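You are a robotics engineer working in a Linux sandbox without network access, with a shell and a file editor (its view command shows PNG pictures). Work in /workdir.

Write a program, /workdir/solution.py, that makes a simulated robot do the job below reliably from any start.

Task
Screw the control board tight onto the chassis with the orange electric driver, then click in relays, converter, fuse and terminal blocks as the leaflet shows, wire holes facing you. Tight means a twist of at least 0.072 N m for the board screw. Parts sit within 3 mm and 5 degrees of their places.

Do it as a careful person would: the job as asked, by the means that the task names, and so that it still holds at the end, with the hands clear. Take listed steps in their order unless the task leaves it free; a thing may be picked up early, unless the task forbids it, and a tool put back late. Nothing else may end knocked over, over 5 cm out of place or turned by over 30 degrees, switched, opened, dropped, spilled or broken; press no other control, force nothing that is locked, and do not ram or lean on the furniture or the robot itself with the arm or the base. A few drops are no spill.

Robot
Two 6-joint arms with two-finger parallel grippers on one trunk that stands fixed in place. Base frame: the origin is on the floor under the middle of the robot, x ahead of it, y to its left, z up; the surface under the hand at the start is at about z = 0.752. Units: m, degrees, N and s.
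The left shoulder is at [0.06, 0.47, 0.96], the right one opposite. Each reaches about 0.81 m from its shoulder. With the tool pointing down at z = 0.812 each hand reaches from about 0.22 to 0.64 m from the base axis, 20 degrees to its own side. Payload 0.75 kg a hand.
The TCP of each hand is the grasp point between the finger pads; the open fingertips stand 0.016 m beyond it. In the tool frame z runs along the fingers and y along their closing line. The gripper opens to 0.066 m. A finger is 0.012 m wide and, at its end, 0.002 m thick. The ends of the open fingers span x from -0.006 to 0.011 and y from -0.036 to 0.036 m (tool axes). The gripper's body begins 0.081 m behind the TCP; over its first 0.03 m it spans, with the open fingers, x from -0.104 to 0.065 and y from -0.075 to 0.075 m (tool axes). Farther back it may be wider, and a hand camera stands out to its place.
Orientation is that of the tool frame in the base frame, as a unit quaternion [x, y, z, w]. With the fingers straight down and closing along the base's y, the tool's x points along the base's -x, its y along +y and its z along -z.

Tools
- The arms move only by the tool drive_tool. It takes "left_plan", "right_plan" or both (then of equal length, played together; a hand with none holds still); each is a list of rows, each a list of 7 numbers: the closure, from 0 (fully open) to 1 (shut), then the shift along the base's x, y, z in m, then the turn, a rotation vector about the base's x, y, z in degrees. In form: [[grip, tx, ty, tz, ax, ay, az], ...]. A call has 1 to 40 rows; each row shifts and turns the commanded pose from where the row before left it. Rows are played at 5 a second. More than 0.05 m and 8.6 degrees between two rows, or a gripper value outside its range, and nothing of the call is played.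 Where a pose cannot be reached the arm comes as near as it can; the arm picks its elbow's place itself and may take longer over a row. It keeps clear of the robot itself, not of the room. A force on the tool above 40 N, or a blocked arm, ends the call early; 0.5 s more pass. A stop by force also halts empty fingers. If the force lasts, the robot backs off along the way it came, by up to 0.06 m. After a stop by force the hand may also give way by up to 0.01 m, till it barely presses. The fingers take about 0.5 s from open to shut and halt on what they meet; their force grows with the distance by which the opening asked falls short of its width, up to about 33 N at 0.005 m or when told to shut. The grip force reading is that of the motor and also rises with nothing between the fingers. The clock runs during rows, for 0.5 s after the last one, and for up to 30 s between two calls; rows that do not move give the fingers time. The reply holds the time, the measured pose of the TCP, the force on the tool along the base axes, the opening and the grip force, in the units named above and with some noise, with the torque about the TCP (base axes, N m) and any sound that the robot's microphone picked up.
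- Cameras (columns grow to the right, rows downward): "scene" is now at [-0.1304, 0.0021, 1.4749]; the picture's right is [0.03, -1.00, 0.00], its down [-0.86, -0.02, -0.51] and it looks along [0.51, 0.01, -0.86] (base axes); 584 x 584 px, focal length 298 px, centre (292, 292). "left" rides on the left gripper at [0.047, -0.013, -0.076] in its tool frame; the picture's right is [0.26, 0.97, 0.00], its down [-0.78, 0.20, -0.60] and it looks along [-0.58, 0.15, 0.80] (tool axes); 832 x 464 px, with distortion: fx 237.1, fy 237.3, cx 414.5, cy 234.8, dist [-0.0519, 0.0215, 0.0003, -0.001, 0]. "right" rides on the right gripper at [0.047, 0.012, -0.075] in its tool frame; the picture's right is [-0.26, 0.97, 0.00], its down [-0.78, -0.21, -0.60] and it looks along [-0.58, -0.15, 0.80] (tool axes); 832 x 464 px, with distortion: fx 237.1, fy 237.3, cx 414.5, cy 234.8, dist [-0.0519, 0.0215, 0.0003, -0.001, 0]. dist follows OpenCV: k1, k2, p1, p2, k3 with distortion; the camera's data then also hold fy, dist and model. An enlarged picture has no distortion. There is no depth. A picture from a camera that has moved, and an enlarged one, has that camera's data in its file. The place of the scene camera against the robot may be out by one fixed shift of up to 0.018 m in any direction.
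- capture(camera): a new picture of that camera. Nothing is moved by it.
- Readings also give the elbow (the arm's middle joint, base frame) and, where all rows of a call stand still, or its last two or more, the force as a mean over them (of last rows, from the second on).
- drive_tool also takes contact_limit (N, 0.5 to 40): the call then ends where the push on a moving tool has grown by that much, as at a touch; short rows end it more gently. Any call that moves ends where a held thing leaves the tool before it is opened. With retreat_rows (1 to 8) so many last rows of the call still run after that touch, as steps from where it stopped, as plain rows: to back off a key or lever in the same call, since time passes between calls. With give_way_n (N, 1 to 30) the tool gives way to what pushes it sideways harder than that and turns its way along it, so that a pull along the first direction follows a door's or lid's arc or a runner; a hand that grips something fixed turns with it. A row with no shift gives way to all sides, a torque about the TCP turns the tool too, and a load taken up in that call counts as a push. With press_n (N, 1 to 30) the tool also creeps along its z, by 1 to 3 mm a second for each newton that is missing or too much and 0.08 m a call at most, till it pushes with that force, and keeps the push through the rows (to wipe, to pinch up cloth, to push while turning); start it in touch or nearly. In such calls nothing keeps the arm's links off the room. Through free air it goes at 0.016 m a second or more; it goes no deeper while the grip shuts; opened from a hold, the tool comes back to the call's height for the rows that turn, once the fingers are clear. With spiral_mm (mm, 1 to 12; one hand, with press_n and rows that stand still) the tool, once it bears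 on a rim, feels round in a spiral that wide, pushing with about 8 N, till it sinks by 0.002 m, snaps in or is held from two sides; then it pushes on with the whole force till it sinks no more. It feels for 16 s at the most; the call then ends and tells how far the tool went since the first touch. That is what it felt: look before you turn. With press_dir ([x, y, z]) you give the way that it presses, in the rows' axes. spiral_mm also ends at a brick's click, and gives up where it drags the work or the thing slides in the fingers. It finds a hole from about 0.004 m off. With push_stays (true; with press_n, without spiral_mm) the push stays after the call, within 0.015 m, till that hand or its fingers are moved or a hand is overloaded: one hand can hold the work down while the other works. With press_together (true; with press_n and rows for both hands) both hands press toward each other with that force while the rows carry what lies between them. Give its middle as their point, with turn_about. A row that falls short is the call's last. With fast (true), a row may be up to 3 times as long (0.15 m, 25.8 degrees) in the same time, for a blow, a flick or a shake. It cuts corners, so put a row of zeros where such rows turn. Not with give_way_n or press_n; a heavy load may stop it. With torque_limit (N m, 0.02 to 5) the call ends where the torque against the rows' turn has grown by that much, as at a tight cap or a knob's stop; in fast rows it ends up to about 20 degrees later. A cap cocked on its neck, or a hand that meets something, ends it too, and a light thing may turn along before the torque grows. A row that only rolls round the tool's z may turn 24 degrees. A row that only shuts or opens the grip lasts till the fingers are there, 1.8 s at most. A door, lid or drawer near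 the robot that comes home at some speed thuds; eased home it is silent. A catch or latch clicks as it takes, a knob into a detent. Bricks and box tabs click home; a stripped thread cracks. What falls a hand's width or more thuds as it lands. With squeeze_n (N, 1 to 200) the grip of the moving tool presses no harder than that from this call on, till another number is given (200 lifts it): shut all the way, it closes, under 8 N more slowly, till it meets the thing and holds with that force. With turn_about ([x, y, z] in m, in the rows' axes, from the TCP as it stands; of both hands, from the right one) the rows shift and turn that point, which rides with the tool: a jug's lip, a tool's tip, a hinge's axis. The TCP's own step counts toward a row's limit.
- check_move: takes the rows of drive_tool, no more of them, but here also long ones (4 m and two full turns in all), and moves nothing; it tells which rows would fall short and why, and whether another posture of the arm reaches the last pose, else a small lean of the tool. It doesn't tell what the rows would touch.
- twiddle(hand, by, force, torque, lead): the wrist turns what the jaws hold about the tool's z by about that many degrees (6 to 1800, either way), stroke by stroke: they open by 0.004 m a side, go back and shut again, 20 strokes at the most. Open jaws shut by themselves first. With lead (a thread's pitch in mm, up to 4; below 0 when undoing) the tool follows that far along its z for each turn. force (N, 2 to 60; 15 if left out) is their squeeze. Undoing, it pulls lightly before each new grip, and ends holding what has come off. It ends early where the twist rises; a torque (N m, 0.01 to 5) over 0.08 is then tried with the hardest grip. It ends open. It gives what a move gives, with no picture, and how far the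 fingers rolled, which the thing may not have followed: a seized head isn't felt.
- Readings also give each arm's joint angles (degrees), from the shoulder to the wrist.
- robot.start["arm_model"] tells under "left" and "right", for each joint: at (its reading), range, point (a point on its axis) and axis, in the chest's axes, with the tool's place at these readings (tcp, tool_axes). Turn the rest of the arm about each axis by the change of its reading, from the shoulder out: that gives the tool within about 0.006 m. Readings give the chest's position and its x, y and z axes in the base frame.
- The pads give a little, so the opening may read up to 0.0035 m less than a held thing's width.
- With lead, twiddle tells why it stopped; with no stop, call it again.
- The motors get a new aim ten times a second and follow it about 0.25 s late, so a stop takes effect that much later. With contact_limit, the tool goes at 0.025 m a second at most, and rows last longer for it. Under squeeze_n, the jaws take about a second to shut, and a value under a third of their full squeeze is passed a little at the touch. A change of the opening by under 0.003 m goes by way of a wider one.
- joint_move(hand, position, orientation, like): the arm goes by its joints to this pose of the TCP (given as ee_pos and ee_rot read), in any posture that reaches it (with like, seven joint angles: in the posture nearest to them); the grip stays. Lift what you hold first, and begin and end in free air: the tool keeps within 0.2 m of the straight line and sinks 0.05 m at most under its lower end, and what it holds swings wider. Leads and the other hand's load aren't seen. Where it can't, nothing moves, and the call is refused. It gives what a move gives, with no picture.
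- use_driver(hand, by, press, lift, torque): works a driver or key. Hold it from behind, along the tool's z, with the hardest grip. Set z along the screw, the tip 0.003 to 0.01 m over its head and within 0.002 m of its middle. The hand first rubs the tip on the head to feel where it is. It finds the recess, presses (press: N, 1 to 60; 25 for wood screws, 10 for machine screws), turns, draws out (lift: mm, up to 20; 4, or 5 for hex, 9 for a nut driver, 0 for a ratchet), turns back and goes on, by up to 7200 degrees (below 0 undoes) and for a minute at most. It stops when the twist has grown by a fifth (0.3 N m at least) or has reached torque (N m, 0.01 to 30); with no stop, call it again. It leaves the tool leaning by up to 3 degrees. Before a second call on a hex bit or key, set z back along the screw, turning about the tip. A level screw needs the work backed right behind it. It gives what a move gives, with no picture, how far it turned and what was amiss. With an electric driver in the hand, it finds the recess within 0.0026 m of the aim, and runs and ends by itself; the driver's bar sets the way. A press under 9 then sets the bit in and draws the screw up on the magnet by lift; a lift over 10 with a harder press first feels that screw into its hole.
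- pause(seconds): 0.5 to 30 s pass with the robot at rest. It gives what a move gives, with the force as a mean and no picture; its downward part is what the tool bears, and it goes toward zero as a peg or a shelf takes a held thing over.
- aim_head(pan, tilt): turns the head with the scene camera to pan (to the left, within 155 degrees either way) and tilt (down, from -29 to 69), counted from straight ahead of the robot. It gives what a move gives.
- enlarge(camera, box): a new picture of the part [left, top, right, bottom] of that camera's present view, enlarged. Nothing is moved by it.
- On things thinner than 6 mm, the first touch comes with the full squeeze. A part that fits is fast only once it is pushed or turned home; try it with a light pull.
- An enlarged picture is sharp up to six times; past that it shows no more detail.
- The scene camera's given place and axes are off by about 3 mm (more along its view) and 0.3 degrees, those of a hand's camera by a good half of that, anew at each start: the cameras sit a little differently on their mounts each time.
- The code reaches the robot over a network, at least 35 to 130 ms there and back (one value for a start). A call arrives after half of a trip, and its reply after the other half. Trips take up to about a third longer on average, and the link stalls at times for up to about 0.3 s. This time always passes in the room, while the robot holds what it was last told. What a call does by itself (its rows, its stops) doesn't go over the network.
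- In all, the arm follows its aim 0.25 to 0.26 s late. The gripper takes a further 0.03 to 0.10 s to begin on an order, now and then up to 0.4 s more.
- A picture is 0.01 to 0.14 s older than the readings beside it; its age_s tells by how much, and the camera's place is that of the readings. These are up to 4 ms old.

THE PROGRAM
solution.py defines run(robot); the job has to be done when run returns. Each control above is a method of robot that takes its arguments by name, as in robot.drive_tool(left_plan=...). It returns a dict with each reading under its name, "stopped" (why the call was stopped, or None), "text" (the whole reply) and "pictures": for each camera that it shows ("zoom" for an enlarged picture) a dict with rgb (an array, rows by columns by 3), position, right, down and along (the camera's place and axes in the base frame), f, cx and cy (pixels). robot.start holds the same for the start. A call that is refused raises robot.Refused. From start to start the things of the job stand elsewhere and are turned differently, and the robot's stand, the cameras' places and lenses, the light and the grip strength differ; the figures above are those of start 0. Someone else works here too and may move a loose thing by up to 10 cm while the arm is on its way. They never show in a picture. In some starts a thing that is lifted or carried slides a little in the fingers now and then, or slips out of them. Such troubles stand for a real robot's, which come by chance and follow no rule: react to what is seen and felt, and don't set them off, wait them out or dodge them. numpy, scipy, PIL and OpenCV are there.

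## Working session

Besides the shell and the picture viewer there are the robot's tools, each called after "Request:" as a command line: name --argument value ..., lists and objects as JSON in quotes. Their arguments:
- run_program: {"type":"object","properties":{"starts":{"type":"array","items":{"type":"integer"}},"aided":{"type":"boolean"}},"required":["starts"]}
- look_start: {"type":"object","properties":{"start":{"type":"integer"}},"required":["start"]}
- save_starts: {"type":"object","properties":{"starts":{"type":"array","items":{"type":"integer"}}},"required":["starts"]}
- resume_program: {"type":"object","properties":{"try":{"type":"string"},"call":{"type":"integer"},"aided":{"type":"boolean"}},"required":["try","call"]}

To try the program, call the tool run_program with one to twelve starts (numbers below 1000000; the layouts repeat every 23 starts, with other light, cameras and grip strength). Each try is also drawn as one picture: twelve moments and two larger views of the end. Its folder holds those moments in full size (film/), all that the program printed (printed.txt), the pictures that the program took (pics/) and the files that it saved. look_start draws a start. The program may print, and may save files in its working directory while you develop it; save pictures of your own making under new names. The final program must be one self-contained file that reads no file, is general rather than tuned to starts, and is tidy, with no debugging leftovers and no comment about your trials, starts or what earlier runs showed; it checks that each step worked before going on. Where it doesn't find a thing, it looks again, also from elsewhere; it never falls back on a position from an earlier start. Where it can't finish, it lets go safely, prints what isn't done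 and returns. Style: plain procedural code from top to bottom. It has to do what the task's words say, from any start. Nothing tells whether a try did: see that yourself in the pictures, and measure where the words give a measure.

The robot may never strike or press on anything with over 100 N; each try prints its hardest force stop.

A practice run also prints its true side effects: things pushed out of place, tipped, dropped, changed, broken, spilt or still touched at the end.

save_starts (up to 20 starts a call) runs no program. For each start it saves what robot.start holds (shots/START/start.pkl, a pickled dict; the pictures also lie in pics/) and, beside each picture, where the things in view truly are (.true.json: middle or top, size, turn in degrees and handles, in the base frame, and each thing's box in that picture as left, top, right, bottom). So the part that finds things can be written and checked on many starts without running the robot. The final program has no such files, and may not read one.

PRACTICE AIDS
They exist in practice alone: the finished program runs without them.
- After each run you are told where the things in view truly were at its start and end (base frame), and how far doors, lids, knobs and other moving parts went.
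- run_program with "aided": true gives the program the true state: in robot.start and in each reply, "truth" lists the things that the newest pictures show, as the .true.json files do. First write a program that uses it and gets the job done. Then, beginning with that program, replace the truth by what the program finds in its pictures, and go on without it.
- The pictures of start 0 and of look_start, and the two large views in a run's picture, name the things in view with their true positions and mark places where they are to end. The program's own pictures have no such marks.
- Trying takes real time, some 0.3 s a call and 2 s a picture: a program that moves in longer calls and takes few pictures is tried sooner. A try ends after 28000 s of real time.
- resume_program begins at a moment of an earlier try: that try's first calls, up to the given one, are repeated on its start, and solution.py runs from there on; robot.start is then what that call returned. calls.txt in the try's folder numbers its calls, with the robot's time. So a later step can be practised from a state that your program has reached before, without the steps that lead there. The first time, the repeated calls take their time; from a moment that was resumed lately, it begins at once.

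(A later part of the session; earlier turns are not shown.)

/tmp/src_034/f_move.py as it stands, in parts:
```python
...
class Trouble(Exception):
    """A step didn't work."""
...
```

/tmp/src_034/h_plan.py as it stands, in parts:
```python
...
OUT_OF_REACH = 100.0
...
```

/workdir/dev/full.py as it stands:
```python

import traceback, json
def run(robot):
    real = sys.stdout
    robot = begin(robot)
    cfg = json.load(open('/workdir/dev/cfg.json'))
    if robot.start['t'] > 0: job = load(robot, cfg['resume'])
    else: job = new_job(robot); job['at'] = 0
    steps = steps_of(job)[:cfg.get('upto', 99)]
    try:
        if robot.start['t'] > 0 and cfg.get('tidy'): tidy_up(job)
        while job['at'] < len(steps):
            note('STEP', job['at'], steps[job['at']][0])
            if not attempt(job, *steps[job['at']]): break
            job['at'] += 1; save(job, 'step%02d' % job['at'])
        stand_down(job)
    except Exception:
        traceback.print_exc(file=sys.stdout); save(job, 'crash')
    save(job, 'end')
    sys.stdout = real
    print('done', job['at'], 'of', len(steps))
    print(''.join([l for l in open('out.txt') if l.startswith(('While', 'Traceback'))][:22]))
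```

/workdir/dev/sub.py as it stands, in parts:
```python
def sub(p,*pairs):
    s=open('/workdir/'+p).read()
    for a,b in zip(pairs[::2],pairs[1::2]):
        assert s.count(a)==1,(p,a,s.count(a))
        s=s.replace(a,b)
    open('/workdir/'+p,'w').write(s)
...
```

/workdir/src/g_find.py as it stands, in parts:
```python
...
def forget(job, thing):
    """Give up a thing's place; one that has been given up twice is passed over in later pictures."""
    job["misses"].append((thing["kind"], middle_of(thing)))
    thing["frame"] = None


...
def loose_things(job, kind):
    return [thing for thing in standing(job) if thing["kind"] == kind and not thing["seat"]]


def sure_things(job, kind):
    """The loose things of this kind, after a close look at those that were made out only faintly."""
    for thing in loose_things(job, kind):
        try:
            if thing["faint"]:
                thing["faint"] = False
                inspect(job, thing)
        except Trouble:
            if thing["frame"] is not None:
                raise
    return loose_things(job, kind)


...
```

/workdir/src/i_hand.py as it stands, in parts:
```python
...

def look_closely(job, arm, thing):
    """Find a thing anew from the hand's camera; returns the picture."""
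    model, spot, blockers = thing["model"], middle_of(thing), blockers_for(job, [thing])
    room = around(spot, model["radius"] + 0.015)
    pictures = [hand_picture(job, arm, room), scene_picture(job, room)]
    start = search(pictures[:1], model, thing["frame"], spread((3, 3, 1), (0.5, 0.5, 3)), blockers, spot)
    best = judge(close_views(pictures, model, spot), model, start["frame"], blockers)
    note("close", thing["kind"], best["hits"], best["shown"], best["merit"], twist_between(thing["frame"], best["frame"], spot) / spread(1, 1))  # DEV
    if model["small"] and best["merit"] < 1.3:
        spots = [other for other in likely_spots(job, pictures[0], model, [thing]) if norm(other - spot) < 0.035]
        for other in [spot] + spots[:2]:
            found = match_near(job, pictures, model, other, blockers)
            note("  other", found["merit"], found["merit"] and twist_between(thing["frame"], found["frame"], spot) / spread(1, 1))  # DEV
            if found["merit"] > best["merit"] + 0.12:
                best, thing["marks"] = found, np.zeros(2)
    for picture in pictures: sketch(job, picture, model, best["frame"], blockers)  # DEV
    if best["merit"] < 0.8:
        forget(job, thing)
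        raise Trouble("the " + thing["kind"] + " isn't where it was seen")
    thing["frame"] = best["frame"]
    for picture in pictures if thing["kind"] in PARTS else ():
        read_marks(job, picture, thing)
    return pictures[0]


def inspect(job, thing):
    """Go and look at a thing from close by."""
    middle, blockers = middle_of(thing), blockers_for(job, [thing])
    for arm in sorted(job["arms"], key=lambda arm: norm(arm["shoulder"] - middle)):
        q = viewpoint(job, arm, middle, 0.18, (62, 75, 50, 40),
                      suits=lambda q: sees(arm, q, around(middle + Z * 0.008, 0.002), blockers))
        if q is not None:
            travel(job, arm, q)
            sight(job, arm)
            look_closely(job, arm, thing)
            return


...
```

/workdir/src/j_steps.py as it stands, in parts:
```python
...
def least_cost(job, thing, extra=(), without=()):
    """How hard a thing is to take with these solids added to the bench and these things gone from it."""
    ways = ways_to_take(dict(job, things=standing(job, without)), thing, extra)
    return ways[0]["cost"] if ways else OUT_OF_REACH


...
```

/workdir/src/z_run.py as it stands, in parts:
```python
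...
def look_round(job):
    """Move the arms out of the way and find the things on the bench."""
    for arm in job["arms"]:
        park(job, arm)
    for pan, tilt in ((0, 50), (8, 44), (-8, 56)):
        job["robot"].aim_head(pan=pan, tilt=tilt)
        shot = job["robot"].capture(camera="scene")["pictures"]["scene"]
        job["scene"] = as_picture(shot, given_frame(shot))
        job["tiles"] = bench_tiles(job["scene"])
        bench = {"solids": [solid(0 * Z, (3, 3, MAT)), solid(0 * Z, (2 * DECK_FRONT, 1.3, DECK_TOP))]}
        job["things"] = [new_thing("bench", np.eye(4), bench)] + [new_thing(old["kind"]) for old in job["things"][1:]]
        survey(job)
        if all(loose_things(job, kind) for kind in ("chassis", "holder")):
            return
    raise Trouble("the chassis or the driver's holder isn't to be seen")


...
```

```bash
cd /workdir && cat src/h_plan.py
```

```text
# ------------------------------------------------------------------ choosing grips

PAD = mm(3.4, 0, 11)        # where the pads bear on a thing, in the tool frame
OUT_OF_REACH = 100.0


def grip_frame(point, spin, pitch):
    return pose(point, turn(Z, spin) @ turn(Y, 180 - pitch)) @ pose(-PAD)


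def lowest_point(model, frame):
    return min(corners(box)[:, 2].min() for box in placed(model["solids"], frame))


def from_above(hand):
    """Whether the fingers point down well enough, and close about level."""
    return hand[2, 2] < -0.48 and abs(hand[2, 1]) < 0.2


def ground_under(job, thing):
    """The height of what a thing lies on."""
    point = middle_of(thing)
    return max([MAT] + [centre[2, 3] + half[2] for centre, half in solids_of(standing(job, [thing]))
                        if centre[2, 3] + half[2] < point[2] + 3 * MM
                        and np.all(np.abs(carry(inverse(centre), point))[:2] < half[:2])])


def grips_for(kind, frame, ground=MAT):
    """The ways to hold a thing that lies at frame: the tool frame in the thing's frame, and the width held."""
    spins, pitches = range(0, 360, 90), np.arange(-180, 180, 7.5)
    if kind == "driver":
        grips = [(grip_frame(mm(0, 0, height), spin, pitch), 0.042)
                 for height in (135, 165, 195) for spin in spins for pitch in (45, 55, 65, 75, 85, 95)]
        return [grip for grip in grips if lean_of(frame) < 20 or from_above(frame @ grip[0])]
    if kind == "board":
        point, widths, pitches = mm(-2, 0, 19), (34.4, 27), np.arange(-57, 58, 3)
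    elif kind == "screw":
        point, widths, spins = mm(0, 0, 17.3), (9, 9), range(0, 360, 30)
    else:
        _, size, socket = PARTS[kind]
        point, widths = mm(0, 0, min(max(socket + 9, size[2] - 12), size[2] - 3.5)), (size[1], size[0])
    tips, grips = finger_outline(0, [0]).reshape(-1, 3), []
    for spin in spins:
        for pitch in pitches:
            grip = grip_frame(point if abs(pitch) < 70 or kind == "screw" else MODELS[kind]["middle"], spin, pitch)
            if from_above(frame @ grip):
                rise = max(ground + 1.2 * MM - carry(frame @ grip, tips)[:, 2].min(), 0)
                grips.append((shifted(grip, frame[2, :3] * rise), widths[spin % 180 == 90] * MM))
    return grips


def skew_grips(thing):
    """Grips near the top of a small thing from any side, for one that is hard to reach: the fingers turn it as they
    close, or hold it askew."""
    frame, screw = thing["frame"], thing["kind"] == "screw"
    points = corners(solids_of([thing])[0])
    top = carry(frame, mm(0, 0, 20.6)) if screw else np.r_[points.mean(0)[:2], points[:, 2].max() - 4 * MM]
    level = frame[:2, np.abs(frame[2, :3]).argmin()]
    grips = []
    for spin in np.arange(0, 360, 10) + np.degrees(np.arctan2(level[1], level[0])):
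        width = 9 * MM if screw else np.ptp(points @ turn(Z, spin)[:, 1])
        grips += [(inverse(frame) @ grip_frame(top, spin, pitch), width) for pitch in (0, 15, *range(27, 61, 3))]
    return [] if screw and lean_of(frame) > 25 else grips


def skew_of(kind, grip):
    """By how many degrees a grip misses being square to a part's faces."""
    return np.degrees(np.arccos(min(np.abs(grip[:3, 1]).max(), 1))) if kind in PARTS else 0


def opening_for(width, wide=True):
    """How far the fingers open to take a thing of that width, or to leave it in a narrow place."""
    return min(width + (0.024 if width > 0.041 else 0.012 if wide else 0.005), 0.066)


def backed_off(kind, hand, share=1.0):
    """Where the hand waits before it grips, and after it has let go."""
    return shifted(hand, share * (-0.07 * hand[:3, 2] if kind == "driver" else 0.055 * unit(Z - hand[:3, 2])))


def strain(q):
    """How poorly an arm works in a posture: stretched out, folded up, the wrist straight or wound up."""
    beyond = np.maximum([(q[1] - 64) / 4, (60 - q[2]) / 22, (q[2] - 140) / 15, (30 - abs(q[4])) / 10], 0)
    return beyond @ beyond + (q[3] / 110) ** 4 + (q[5] / 160) ** 4


def crowding(hand):
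    """How much a hand at this frame crowds the robot's own body, which the arm won't do."""
    axis = hand[:3, 3] - np.outer(np.linspace(0, HAND, 9), hand[:3, 2])
    return max((0.06 - norm(np.maximum(axis[:, ::2] - [DECK_FRONT, DECK_TOP], 0)).min()) / 0.006, 0) ** 2


def room_for(job, thing, extra=()):
    """What effort() needs to know, and its memory."""
    return {"kind": thing["kind"], "obstacles": packed(solids_of(standing(job, [thing])) + list(extra)), "known": {}}


def effort(room, arm, hand, opening):
    """How hard it is for the arm to work with its hand at this frame."""
    key = arm["name"], opening, (hand.round(4) + 0.0).tobytes()
    if key not in room["known"]:
        room["known"][key] = OUT_OF_REACH
        postures = [joints_for(arm, hand, spare=1)]
        for frame in (backed_off(room["kind"], hand), shifted(hand, Z * (0.08 if room["kind"] == "driver" else 0.04))):
            postures.append(None if postures[-1] is None else joints_for(arm, frame, postures[0], 0.3))
        if postures[-1] is not None and np.ptp(postures, axis=0).max() < 50:
            shape = hand_shape(arm, opening)
            free = min(clearance(arm, q, shape, room["obstacles"]) - spare for q, spare in zip(postures, mm(0, 6)))
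            if free > 0.5 * MM:
                narrow = max(1.5 - free / (4 * MM), 0) ** 2 + crowding(hand)
                heavy = max(3 - strength_left(arm, postures[0], WEIGHTS.get(room["kind"], 0)) / 0.03, 0) ** 2
                farther = joints_for(arm, shifted(hand, 4 * MM * unit(hand[:3, 3] - arm["shoulder"])), postures[0], 1)
                room["known"][key] = strain(postures[0]) + narrow + heavy + 2 * (farther is None) + 1 + hand[2, 2]
    return room["known"][key]


def best_seat(room, arm, grip, width, seats):
    """The effort of the easiest of these frames for a thing held by this grip, and that frame."""
    efforts = [effort(room, arm, seat @ grip, opening_for(width, False)) for seat in seats]
    return min(efforts), seats[np.argmin(efforts)]


def ways_to_take(job, thing, extra=()):
    """Each arm and grip that can take the thing as it lies, the easiest first."""
    kind, frame, small, ways = thing["kind"], thing["frame"], thing["model"]["small"], []
    room = room_for(job, thing, [*extra, *([] if small else solids_of([thing]))])
    square, skew = grips_for(kind, frame, ground_under(job, thing)), skew_grips(thing) if small else []
    for grips, wide, drawback in ((square, True, 0), (skew, True, 2), (square, False, 2), (skew, False, 3.5)):
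        for grip, width in [] if any(way["cost"] < drawback + 1 for way in ways) else grips:
            for arm in job["arms"]:
                cost = effort(room, arm, frame @ grip, opening_for(width, wide))
                if cost < OUT_OF_REACH:
                    failures = sum(norm(twist_between(frame @ grip, tried)[3:]) < 0.45 for tried in thing["tried"])
                    ways.append({"cost": cost + drawback + skew_of(kind, grip) / 15 + failures, "thing": thing,
                                 "arm": arm, "grip": grip, "width": width, "wide": wide, "stop": None})
    return sorted(ways, key=lambda way: way["cost"])


def cheapest(ways, onward, limit=OUT_OF_REACH):
    """The way for which its own cost and onward(way) are least together, or None; ways are sorted by cost."""
    best = None
    for way in ways:
        if way["cost"] >= limit:
            break
        cost = way["cost"] + onward(way)
        if cost < limit:
            best, limit = dict(way, cost=cost), cost
    return best


def free_spots(job):
    """A few bare places on the mat that both hands reach as well as may be."""
    grid = bench_grid(4 * MM, MAT)
    free = cv2.distanceTransform(job["bare"] * job["bench"], cv2.DIST_L2, 5) * 4 * MM
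    for thing in standing(job):
        if thing["kind"] in HANDLED and thing["model"]["small"]:
            free = np.minimum(free, norm((grid - middle_of(thing))[..., :2]) - thing["model"]["radius"])
    far = np.max([norm((grid - arm["shoulder"])[..., :2]) for arm in job["arms"]], 0)
    far += 3 * np.maximum(DECK_FRONT + 0.14 - grid[..., 0], 0)
    drawback, spots = np.where(free > 0.03, far - 3 * np.minimum(free, 0.05), np.inf), []
    while len(spots) < 7 and drawback.min() < np.inf:
        spots.append(grid.reshape(-1, 3)[drawback.argmin()])
        drawback[norm(grid - spots[-1]) < 0.07] = np.inf
    return spots


def stops_for(job, thing):
    """Frames on the bare mat at which a small thing can be put down for a while: one list for each side that it can
    lie on, upright first."""
    if thing["kind"] == "screw":
        sides = [np.eye(3)] + [thing["frame"][:3, :3]] * int(lean_of(thing["frame"]) > 45)
    else:
        sides = [np.eye(3), *(turn(axis, 90) for axis in (X, -X, Y, -Y)), turn(X, 180)]
    stops, spots = [], free_spots(job)
    for side in sides:
        lying = pose(rotation=side) @ pose(-thing["model"]["middle"])
        lying = shifted(lying, -Z * lowest_point(thing["model"], lying))
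        stops.append([upright(spot, yaw) @ lying for spot in spots for yaw in range(0, 360, 30)])
    return stops


def plan_with_stop(job, room, ways, seats):
    """The best way to put a thing down so that a new grip, or the other hand, takes it nearer to its seat."""
    thing, best = ways[0]["thing"], None
    for stops in filter(None, stops_for(job, thing)):
        finishes = [{"cost": best_seat(room, arm, grip, width, seats)[0], "arm": arm, "grip": grip, "width": width}
                    for grip, width in grips_for(thing["kind"], stops[0]) for arm in job["arms"]]
        finishes.sort(key=lambda way: way["cost"])
        able = [way for way in ways if from_above(stops[0] @ way["grip"])]
        for stop in stops if able else ():
            def there(way):
                return effort(room, way["arm"], shifted(stop, Z * 0.003) @ way["grip"], opening_for(way["width"]))

            finish = cheapest(finishes, there, best["cost"] if best else 20)
            change = norm(twist_between(thing["frame"], stop))
            onward = finish["cost"] if finish else 26 + lean_of(stop) / 15 - 2 * change
            way = cheapest(able, there, (best["cost"] if best else OUT_OF_REACH) - onward)
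            best = dict(way, cost=way["cost"] + onward, stop=stop) if way else best
        if best and best["cost"] < 20:
            break
    return best


def plan_fetch(job, choices, seats):
    """The best of the ways, which come as one list for each thing, to get a thing to one of the seats; it may have
    to be put down on the way; None if there is none. A skew grip is planned no further than the taking."""
    plans, choices = [], sorted(filter(None, choices), key=lambda ways: ways[0]["cost"])
    for ways in choices:
        room = room_for(job, ways[0]["thing"])
        square = [way for way in ways if skew_of(room["kind"], way["grip"]) < 6]
        plans.append(cheapest(square, lambda way: best_seat(room, way["arm"], way["grip"], way["width"], seats)[0]))
        plans += [dict(way, cost=way["cost"] + 6) for way in ways[:1]
                  if skew_of(room["kind"], way["grip"]) >= 6 and not way["arm"]["load"]]
    if choices and not any(plan and plan["cost"] < 7 for plan in plans):
        ways = [way for way in choices[0] if skew_of(room["kind"], way["grip"]) < 6 or way["arm"]["load"]]
        plans.append(plan_with_stop(job, room_for(job, choices[0][0]["thing"]), ways, seats) if ways else None)
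    best = min(filter(None, plans), key=lambda plan: plan["cost"] + 3 * (plan["stop"] is not None), default=None)
    if best: note("plan", best["thing"]["kind"], middle_of(best["thing"]), best["arm"]["name"], "cost", best["cost"], "pitch", 180 - lean_of(best["thing"]["frame"] @ best["grip"]), "width", best["width"], "skew", skew_of(best["thing"]["kind"], best["grip"]), "stop", None if best["stop"] is None else (best["stop"][:3, 3], lean_of(best["stop"])))  # DEV
    return best
```

```bash
cd /workdir && cat src/j_steps.py
```

```text
# ------------------------------------------------------------------ the steps of the job

def near_pictures(job, point, reach):
    """Pictures of the place round a point, from the head and from each hand that is near it."""
    room = around(point, reach)
    near = [arm for arm in job["arms"] if norm(hand_frame(arm)[:3, 3] - point) < 0.3]
    return pinned(job, [scene_picture(job, room)] + [hand_picture(job, arm, room, 900) for arm in near], point)


def hole_is_empty(job, hole):
    """Whether any camera shows a screw hole dark, with its white ring all round it."""
    frame = on_board(job, *hole, 0)
    circles = carry(frame, [circle_edges(0 * Z, radius, "white", 36)[:, AT] for radius in mm(4, 1.6)])
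    for picture in near_pictures(job, frame[:3, 3], 0.022):
        pixels = project(picture, circles)
        ring, middle = tone(sample(picture["rgb"], pixels))[..., 0]
        note("ring", np.ptp(ring), ring.min() - middle.max(), np.all(sample(picture["free"], pixels) > 250))  # DEV
        sketch(job, picture, MODELS["screw"], shifted(frame, -Z * 0.011))  # DEV
        if np.ptp(ring) < 0.35 and ring.min() > middle.max() + 0.35:
            return True
    return False


def see_seated(job, thing, seat, sigma, leeway):
    """Look at a thing that the hand has just left, if need be once more with the arms out of the way; tells whether it
    lies within the leeway of its seat."""
    model, blockers, seen = thing["model"], blockers_for(job, [thing]), False
    point = carry(seat, model["middle"])
    for arms in ([], job["arms"]):
        for arm in sorted(arms, key=lambda arm: -norm(hand_frame(arm)[:3, 3] - point)):
            park(job, arm)
        pictures = near_pictures(job, point, model["radius"] + 0.008)
        if thing["kind"] in PARTS:
            pictures = close_views(pictures, model, point)
        found = search(pictures, model, seat, sigma, blockers, point, 2)
        note("seated", thing["kind"], found["hits"], found["share"], twist_between(seat, found["frame"], point) / spread(1, 1))  # DEV
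        for picture in pictures: sketch(job, picture, model, found["frame"], blockers)  # DEV
        if found["share"] > 0.33:
            thing["frame"], seen = found["frame"], True
            if norm(twist_between(seat, found["frame"], point) / leeway) < 1:
                return True
    if not seen:
        lose(job, thing, point)
        raise Trouble("the " + thing["kind"] + " isn't where the hand left it")
    return False


def on_board(job, x, y, z):
    """A frame on the board as it sits, or will sit, on the chassis."""
    board = things_of(job, "board")[0]
    frame = board["frame"] if board["seat"] else things_of(job, "chassis")[0]["frame"] @ pose(mm(0, 0, 19.8))
    return frame @ pose(mm(x, y, z))


def all_round(frame, step):
    return [frame @ upright(0 * Z, yaw) for yaw in range(0, 360, step)]


def seats_at(job, kind, place):
    """The frames that a screw or part may have at a place on the board when the hand lets go of it. A part faces the
    robot; one without wire holes may also face away, once that has failed several times."""
    if kind == "screw":
        return all_round(on_board(job, *place, -7), 30)
    return all_round(on_board(job, *place, SOCKET_FLOOR), 180 if kind in PRINTS and job["failures"] > 2 else 360)


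def board_solids(job):
    return placed(MODELS["board"]["solids"], on_board(job, 0, 0, 0))


def put_aside(job, thing):
    """Move a small thing to a place from which it can go to the board later."""
    kind, ways = thing["kind"], ways_to_take(job, thing)
    places = SCREW_HOLES[2:] if kind == "screw" else [(x, y) for other, x, y in SOCKETS if other == kind]
    if ways and take(job, ways[0]):
        note("plan", kind, middle_of(thing), "early cost", ways[0]["cost"], "pitch", 180 - lean_of(ways[0]["grip"]), "skew", skew_of(kind, ways[0]["grip"]))  # DEV
        plan = plan_with_stop(job, room_for(job, thing, board_solids(job)), [way_in_hand(ways[0]["arm"])],
                              [seat for place in places for seat in seats_at(job, kind, place)])
        if plan is None:
            raise Trouble("there is no room for the " + kind)
        put_down(job, plan["arm"], [plan["stop"]])


def least_cost(job, thing, extra=(), without=()):
    """How hard a thing is to take with these solids added to the bench and these things gone from it."""
    ways = ways_to_take(dict(job, things=standing(job, without)), thing, extra)
    return ways[0]["cost"] if ways else OUT_OF_REACH


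def small_things(job):
    """The loose screws and parts, in the order in which they are needed."""
    return [thing for kind in ("screw", *PARTS) for thing in loose_things(job, kind)]


def in_the_way(job, thing):
    """The small things of which each alone keeps the hands from this one."""
    near = [other for other in small_things(job) if 0 < norm(middle_of(other) - middle_of(thing)) < 0.14]
    hemmed_in = least_cost(job, thing) >= OUT_OF_REACH
    return [other for other in near if hemmed_in and least_cost(job, thing, without=[other]) < OUT_OF_REACH]


def fetch_out(job):
    """Put aside those screws and parts that the board would cut off from the hands, and what is in their way."""
    parts = [box for kind, x, y in SOCKETS for box in placed(MODELS[kind]["solids"], seats_at(job, kind, (x, y))[0])]
    for kind in HANDLED:
        look_about(job, kind, len(things_of(job, kind)))
        for thing in loose_things(job, kind):
            if thing["model"]["small"] and least_cost(job, thing) > 6:
                inspect(job, thing)
    for _ in range(8):
        small, to_move = small_things(job), []
        for i, thing in enumerate(small):
            earlier = [other for other in small[:i] if other["kind"].split()[-1] != thing["kind"].split()[-1]]
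            later = least_cost(job, thing, board_solids(job) + ([] if thing["kind"] == "screw" else parts), earlier)
            now = least_cost(job, thing) if later > 4 else later
            if now < later - 1:
                to_move.append(thing)
            elif later >= OUT_OF_REACH:
                to_move += in_the_way(job, thing)
        if not to_move:
            return
        put_aside(job, to_move[0])


def seat_board(job):
    seat = on_board(job, 0, 0, 0)
    arm = fetch(job, "board", [seat])
    seat, watcher = bring_over(job, arm, [seat], 0.008)
    for _ in range(5):
        settle(job, arm, hand_for(arm, seat, 0.012), MM)
        push(job, arm, hand_for(arm, seat), 2, 2)
        if norm(twist_between(seat, measure_load(job, arm, watcher)) / spread(2, 1.2)) < 1:
            break
        glide(job, arm, hand_for(arm, seat, 0.016), learn=False)
        measure_load(job, arm, watcher)
    else:
        raise Trouble("the board doesn't go over its pins")
    board = let_go(job, arm)
    if not see_seated(job, board, seat, spread(1.5, 1), spread(1.6, 1)):
        raise Trouble("the board doesn't lie flat on its posts")
    board["seat"] = "chassis"


def check_screw(job, screw):
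    hole = screw["seat"]
    if hole_is_empty(job, hole):
        lose(job, screw, on_board(job, *hole, 0)[:3, 3])
        raise Trouble("the screw doesn't stand in its hole")


def set_screw(job, hole):
    """Stand a screw in a hole of the board."""
    seats = seats_at(job, "screw", hole)
    arm = fetch(job, "screw", seats)
    for _ in range(3):
        seat, watcher = bring_over(job, arm, seats, 0.007)
        feel_in(job, arm, watcher, shifted(seat, Z * 0.007), 0.6 * MM)
        push(job, arm, hand_for(arm, seat, -1.5 * MM), 0.5)
        if (load_frame(arm) - seat)[2, 3] > MM:
            push(job, arm, hand_for(arm, seat, -1.5 * MM), 0.5, stir=1.5 * MM)
        if (load_frame(arm) - seat)[2, 3] < MM and not hole_is_empty(job, hole):
            break
        glide(job, arm, shifted(hand_frame(arm), Z * 0.025), learn=False)
        measure_load(job, arm, watcher)
    else:
        raise Trouble("the screw doesn't go down its hole")
    screw = let_go(job, arm)
    screw["seat"], screw["frame"] = hole, on_board(job, *hole, -11)
    check_screw(job, screw)


def driver_seats(job, hole):
    return all_round(on_board(job, *hole, 3), 10)


def take_driver(job, tasks):
    """Take the driver by the grip that suits most of the tasks, each of which is a list of seats; high up, if the
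    other hand will need room on it."""
    for _ in range(4):
        if not loose_things(job, "driver"):
            hunt(job, "driver")
        driver = things_of(job, "driver")[0]
        room = room_for(job, driver)

        def onward(way):
            efforts = np.array([best_seat(room, way["arm"], way["grip"], way["width"], seats)[0] for seats in tasks])
            height, leeway = (0.195, 0.01) if driver["shaken"] else (0.195 if efforts.max() > 6 else 0.165, 0.03)
            return np.minimum(efforts, 8).sum() + abs(carry(way["grip"], PAD)[2] - height) / leeway

        plan = cheapest(ways_to_take(job, driver), onward)
        if plan is None:
            break
        note("driver plan", plan["arm"]["name"], plan["cost"], carry(plan["grip"], PAD), 180 - lean_of(plan["grip"]), [round(best_seat(room, plan["arm"], plan["grip"], plan["width"], seats)[0], 1) for seats in tasks])  # DEV
        if take(job, plan):
            return plan["arm"]
    raise Trouble("no hand can get at the driver")


def plan_meeting(job, giver, ways):
    """Where the driver is best held out for one of the other hand's ways to grip it, and that grip."""
    taker, driver = other_arm(job, giver), giver["load"]
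    room, best = room_for(job, driver), None
    ways = sorted(ways, key=lambda way: way["cost"])
    places = [place for x in (0.28, 0.36, 0.44) for place in all_round(pose((x, 0, MAT + 0.07)), 15)]
    for spare in mm(5, 0, -3):
        for place in [] if best else places:
            giving = effort(room, giver, hand_for(giver, place), 0.066)
            if giving < (best["cost"] if best else OUT_OF_REACH):
                solids = arm_solids(dict(giver, opening=0.066), joints_for(giver, hand_for(giver, place)))
                beside = room_for(job, driver, [(centre, half + spare) for centre, half in solids])
                way = cheapest(ways, lambda way: giving + effort(beside, taker, place @ way["grip"], 0.066),
                               best["cost"] if best else OUT_OF_REACH)
                best = dict(way, place=place) if way else best
    if best is None:
        raise Trouble("the hands can't meet at the driver")
    note("meeting", best["cost"], best["place"][:3, 3], yaw_of(best["place"]), carry(best["grip"], PAD), best["grip"][:3, 2])  # DEV
    return best["place"], best["grip"]


def hold_out(job, giver, ways):
    """Hold the driver out to the other hand, which comes close in one of these ways to grip it, and looks at it.
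    Returns that grip and the picture."""
    taker, driver = other_arm(job, giver), giver["load"]
    place, grip = plan_meeting(job, giver, ways)
    park(job, taker)
    travel(job, giver, joints_for(giver, hand_for(giver, place)))
    measure_load(job, giver)
    settle(job, giver, hand_for(giver, place), 2 * MM)
    travel(job, taker, joints_for(taker, backed_off("driver", place @ grip), joints_for(taker, place @ grip)))
    sight(job, taker)
    picture = hand_picture(job, taker, around(carry(place, Z * 0.15), 0.09))
    found = search([picture], driver["model"], load_frame(giver), spread(2, 0.7), centre=carry(place @ grip, PAD))
    note("offered", found["hits"], found["share"], twist_between(load_frame(giver), found["frame"], carry(place @ grip, PAD)) / spread(1, 1))  # DEV
    sketch(job, picture, driver["model"], found["frame"])  # DEV
    driver["frame"] = found["frame"] if found["share"] > 0.45 else load_frame(giver)
    return grip, picture


def hand_over(job, giver, seats):
    """Pass the driver to the other hand, in a grip that reaches one of the seats."""
    taker, driver = other_arm(job, giver), giver["load"]
    room = room_for(job, driver)
    grip, _ = hold_out(job, giver, [{"cost": best_seat(room, taker, grip, width, seats)[0], "grip": grip}
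                                    for grip, width in grips_for("driver", np.eye(4))])
    settle(job, taker, driver["frame"] @ grip, 1.5 * MM)
    close_on(job, taker, driver, grip, giver["width"])
    let_go(job, giver)
    park(job, giver)
    measure_load(job, taker)
    return taker


def set_bar(job, arm):
    """See to it that the red end of the driver's bar sticks out, as it must for driving screws in. If the green end
    does, the other hand pinches it in, aslant, with its second finger on the handle just above the red end."""
    other, driver = other_arm(job, arm), arm["load"]
    aslant = pose(mm(3.5, 0, 109), turn(Y, 19))
    ways = [{"cost": abs(pitch - 85) / 15, "grip": aslant @ grip_frame(0 * Z, spin, pitch)}
            for spin in (90, 270) for pitch in (65, 75, 85, 95)]
    for _ in range(4):
        grip, picture = hold_out(job, arm, ways)
        points = carry(driver["frame"], [mm(x, 0, 102) for x in (-26, 26, -18, 18)])
        colours = np.log(sample(picture["rgb"], project(picture, points)) + 10)
        redness = colours[:, 0] - colours[:, 1]
        note("bar", redness)  # DEV
        if redness[1::2].sum() > redness[::2].sum():
            arm["hold"] = arm["hold"] @ upright(0 * Z, 180)
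        elif redness[0] < 0.5:
            settle(job, other, driver["frame"] @ grip, 1.5 * MM)
            play(job, other, [other["aim"]] * 8, np.minimum(np.arange(1, 9) * 0.06, 0.31))
            set_opening(job, other, 0.066)
            glide(job, other, backed_off("driver", hand_frame(other)), learn=False)
        if redness[:2].max() >= 0.5:
            driver["shaken"] = False
            park(job, other)
            return
    raise Trouble("the driver's bar isn't set to drive screws in")


def driver_hand(job, tasks):
    """The arm that holds the driver so that it reaches the first of the tasks."""
    arm = next((arm for arm in job["arms"] if arm["load"]), None) or take_driver(job, tasks)
    if arm["load"]["shaken"]:
        set_bar(job, arm)
    room = room_for(job, arm["load"])
    if best_seat(room, arm, inverse(arm["hold"]), arm["width"], tasks[0])[0] > 9:
        arm = hand_over(job, arm, tasks[0])
    return arm


def drive(job, arm, seat):
    """Press the driver on the screw, which makes it run, till the screw is down on the board and twists back clearly
    more than the joints' friction could feign. Returns that twist, or 0."""
    board = seat[2, 3] - 0.003
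    push(job, arm, hand_for(arm, seat, 2.5 * MM), 3, 0)
    heights, twists = [load_frame(arm)[2, 3] - board], [0.0]
    for count in range(28):
        reply = push(job, arm, hand_for(arm, seat, heights[-1] - 3.3 * MM), 7, 0)
        twist = twists[-1] - np.clip(np.median(twists), 0, 0.07)
        if twist > 0.18 and heights[-1] < 3.5 * MM:
            return twist
        if twist < -0.25 or heights[-1] < -2 * MM or count > 5 and heights[-7] - heights[-1] < 0.5 * MM:
            break
        heights.append(load_frame(arm)[2, 3] - board)
        twists.append(reply[arm["name"] + "_ft_torque"][2])
        note("drive", heights[-1] * 1000, reply[arm["name"] + "_ft_torque"])  # DEV
    return 0.0


def draw_out(job, arm):
    """Lift the bit out of the screw's head, and wait for it if it sticks there."""
    goal = shifted(hand_frame(arm), Z * 0.016)
    glide(job, arm, goal, learn=False)
    for _ in range(5):
        if (goal - hand_frame(arm))[2, 3] > 0.009:
            play(job, arm, [arm["aim"]] * 2)
            note("sticks", (goal - hand_frame(arm))[2, 3] * 1000, arm["force"])  # DEV


def tighten(job, hole):
    if not any(screw["seat"] == hole for screw in things_of(job, "screw")):
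        set_screw(job, hole)
    screws = [screw for screw in things_of(job, "screw") if screw["seat"] and not screw["tight"]]
    screws.sort(key=lambda screw: screw["seat"] != hole)
    tasks = [driver_seats(job, screw["seat"]) for screw in screws]
    arm = driver_hand(job, tasks)
    seat, watcher = bring_over(job, arm, tasks[0], 0.007)
    for _ in range(4):
        measure_tip(job, arm, watcher)
        settle(job, arm, hand_for(arm, seat, 0.009), MM)
        twist = drive(job, arm, seat)
        draw_out(job, arm)
        if twist:
            print("The screw at", hole, "is tight: it twists back with", round(twist, 2), "N m.")
            screws[0]["tight"], screws[0]["frame"] = True, on_board(job, *hole, -16)
            return
        measure_load(job, arm, watcher)
        glide(job, arm, hand_for(arm, seat, 0.013))
        check_screw(job, screws[0])
    arm["load"]["shaken"] = True
    raise Trouble("the screw doesn't get tight")


def driver_is_home(job):
    return any(norm(twist_between(driver["home"], driver["frame"]) / spread(15, 24)) < 1
               for driver in loose_things(job, "driver"))


def return_driver(job):
    """Stand the driver in its holder as it stood, or turned as little as the arm allows."""
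    if driver_is_home(job):
        return
    home = things_of(job, "driver")[0]["home"]
    seats = [upright(carry(home, Z * 0.05) - Z * 0.05, yaw_of(home) + yaw) for yaw in (0, 7, -7, 14, -14)]
    arm = driver_hand(job, [seats])
    easy = [seat for seat in seats if seat_for_load(room_for(job, arm["load"]), arm, [seat])[0] < 3]
    seat, _ = bring_over(job, arm, easy[:1] or seats, 0.064, watched=False)
    for _ in range(3):
        feel_in(job, arm, None, shifted(seat, Z * 0.061), 1.5 * MM)
        push(job, arm, hand_for(arm, seat, 0.05), 1.5)
        if (load_frame(arm) - seat)[2, 3] < 0.053:
            break
        glide(job, arm, hand_for(arm, seat, 0.074), learn=False)
        measure_load(job, arm)
    else:
        raise Trouble("the driver doesn't go down its holder")
    # The tip mustn't be pressed on the holder's floor: that would run the motor.
    glide(job, arm, hand_for(arm, seat, 2 * MM), learn=False)
    see_seated(job, let_go(job, arm), seat, spread(3, (1.5, 1.5, 10)), spread(15, 24))
    if not driver_is_home(job):
        raise Trouble("the driver doesn't stand in its holder")


def press_home(job, arm, seat):
    """Push the part down its socket harder and harder till it clicks; tells whether it did."""
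    for force, stir in ((11, 0), (14, 2.5), (19, 0), (24, 2.5)):
        push(job, arm, hand_for(arm, seat), force, 2, stir * MM)
        if has_clicked(job):
            break
    push(job, arm, hand_for(arm, seat), 2)
    return has_clicked(job)


def grip_higher(job, arm, depth):
    """Take a new grip on a part that stands in its socket, if the fingers would come down on the rim."""
    part, hand = arm["load"], hand_frame(arm)
    rise = depth + 4 * MM - carry(inverse(arm["hold"]), finger_outline(arm["opening"], [0]))[..., 2].min()
    if rise > 2 * MM:
        part["frame"], arm["load"] = load_frame(arm), None
        set_opening(job, arm, opening_for(arm["width"], False))
        settle(job, arm, shifted(hand, Z * rise), MM)
        close_on(job, arm, part, inverse(part["frame"]) @ shifted(hand, Z * rise), arm["width"])
    return rise > 2 * MM


def click_in(job, kind, x, y):
    seats = seats_at(job, kind, (x, y))
    depth = (PARTS[kind][2] - SOCKET_FLOOR) * MM
    arm = fetch(job, kind, seats)
    seat, watcher = bring_over(job, arm, seats, depth)
    job["heard"] = ""
    for _ in range(3):
        stir_in(job, arm, watcher, shifted(seat, Z * depth))
        if press_home(job, arm, seat) or grip_higher(job, arm, depth) and press_home(job, arm, seat):
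            break
        glide(job, arm, hand_for(arm, seat, depth + 0.008), learn=False)
        measure_load(job, arm, watcher)
    else:
        raise Trouble("the " + kind + " doesn't click in")
    part = let_go(job, arm, False)
    if not see_seated(job, part, seat, spread(1, 2), spread(2.4, 4.5)) or not has_clicked(job):
        raise Trouble("the " + kind + " doesn't sit home")
    part["seat"], part["frame"] = (x, y), seat
```

```bash
cd /workdir && python3 - <<'E'
import sys
sys.path.insert(0,'dev')
from sub import *
sub('src/z_run.py','''        if all(loose_things(job, kind) for kind in ("chassis", "holder")):
            return
    raise Trouble("the chassis or the driver's holder isn't to be seen")''','''        unseen = {kind for kind in ("chassis", "holder", "leaflet") if not loose_things(job, kind)}
        if not unseen:
            return
    if unseen != {"leaflet"}:
        raise Trouble("the chassis or the driver's holder isn't to be seen")''')
sub('src/i_hand.py','''    """Go and look at a thing from close by."""''','''    """Go and look at a thing from close by; tells whether a hand could."""''')
sub('src/i_hand.py','''            look_closely(job, arm, thing)
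            return


def find_front''','''            look_closely(job, arm, thing)
            return True
    return False


def find_front''')
sub('src/g_find.py','''    """The loose things of this kind, after a close look at those that were made out only faintly."""''','''    """The loose things of this kind, after a close look at those that were made out only faintly. Such a one that no
    hand can look at or take doesn't count."""''')
sub('src/g_find.py','''                inspect(job, thing)
        except Trouble:''','''                if not inspect(job, thing) and least_cost(job, thing) >= OUT_OF_REACH:
                    forget(job, thing)
        except Trouble:''')
E
./build.sh dev/full.py; cat dev/cfg.json; cat final.sh; (P=0 N=2 python3 dev/tsurvey.py '0*' > /tmp/a.txt 2>&1 & P=1 N=2 python3 dev/tsurvey.py '0*' > /tmp/b.txt 2>&1; wait); cat /tmp/a.txt /tmp/b.txt | grep -o '^[^ ]*\|MISSING [a-z ]*' | tr '\n' ' ' | sed 's/ 0/\n0/g' | grep MISSING; cat /tmp/a.txt /tmp/b.txt | wc -l
```

```text
{}
#!/bin/bash
cd /workdir && cat src/[a-z]_*.py | grep -v '# DEV$' > solution.py && python3 -c "exec(open('solution.py').read())" && wc -l solution.py && awk 'length>120{print FILENAME": "FNR": "length}' solution.py
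032_start102 MISSING screw 
042_start194 MISSING screw 
031_start102 MISSING screw 
032_start125 MISSING screw 
036_start148 MISSING screw 
040_start171 MISSING screw 
043_start217 MISSING screw 
101
```

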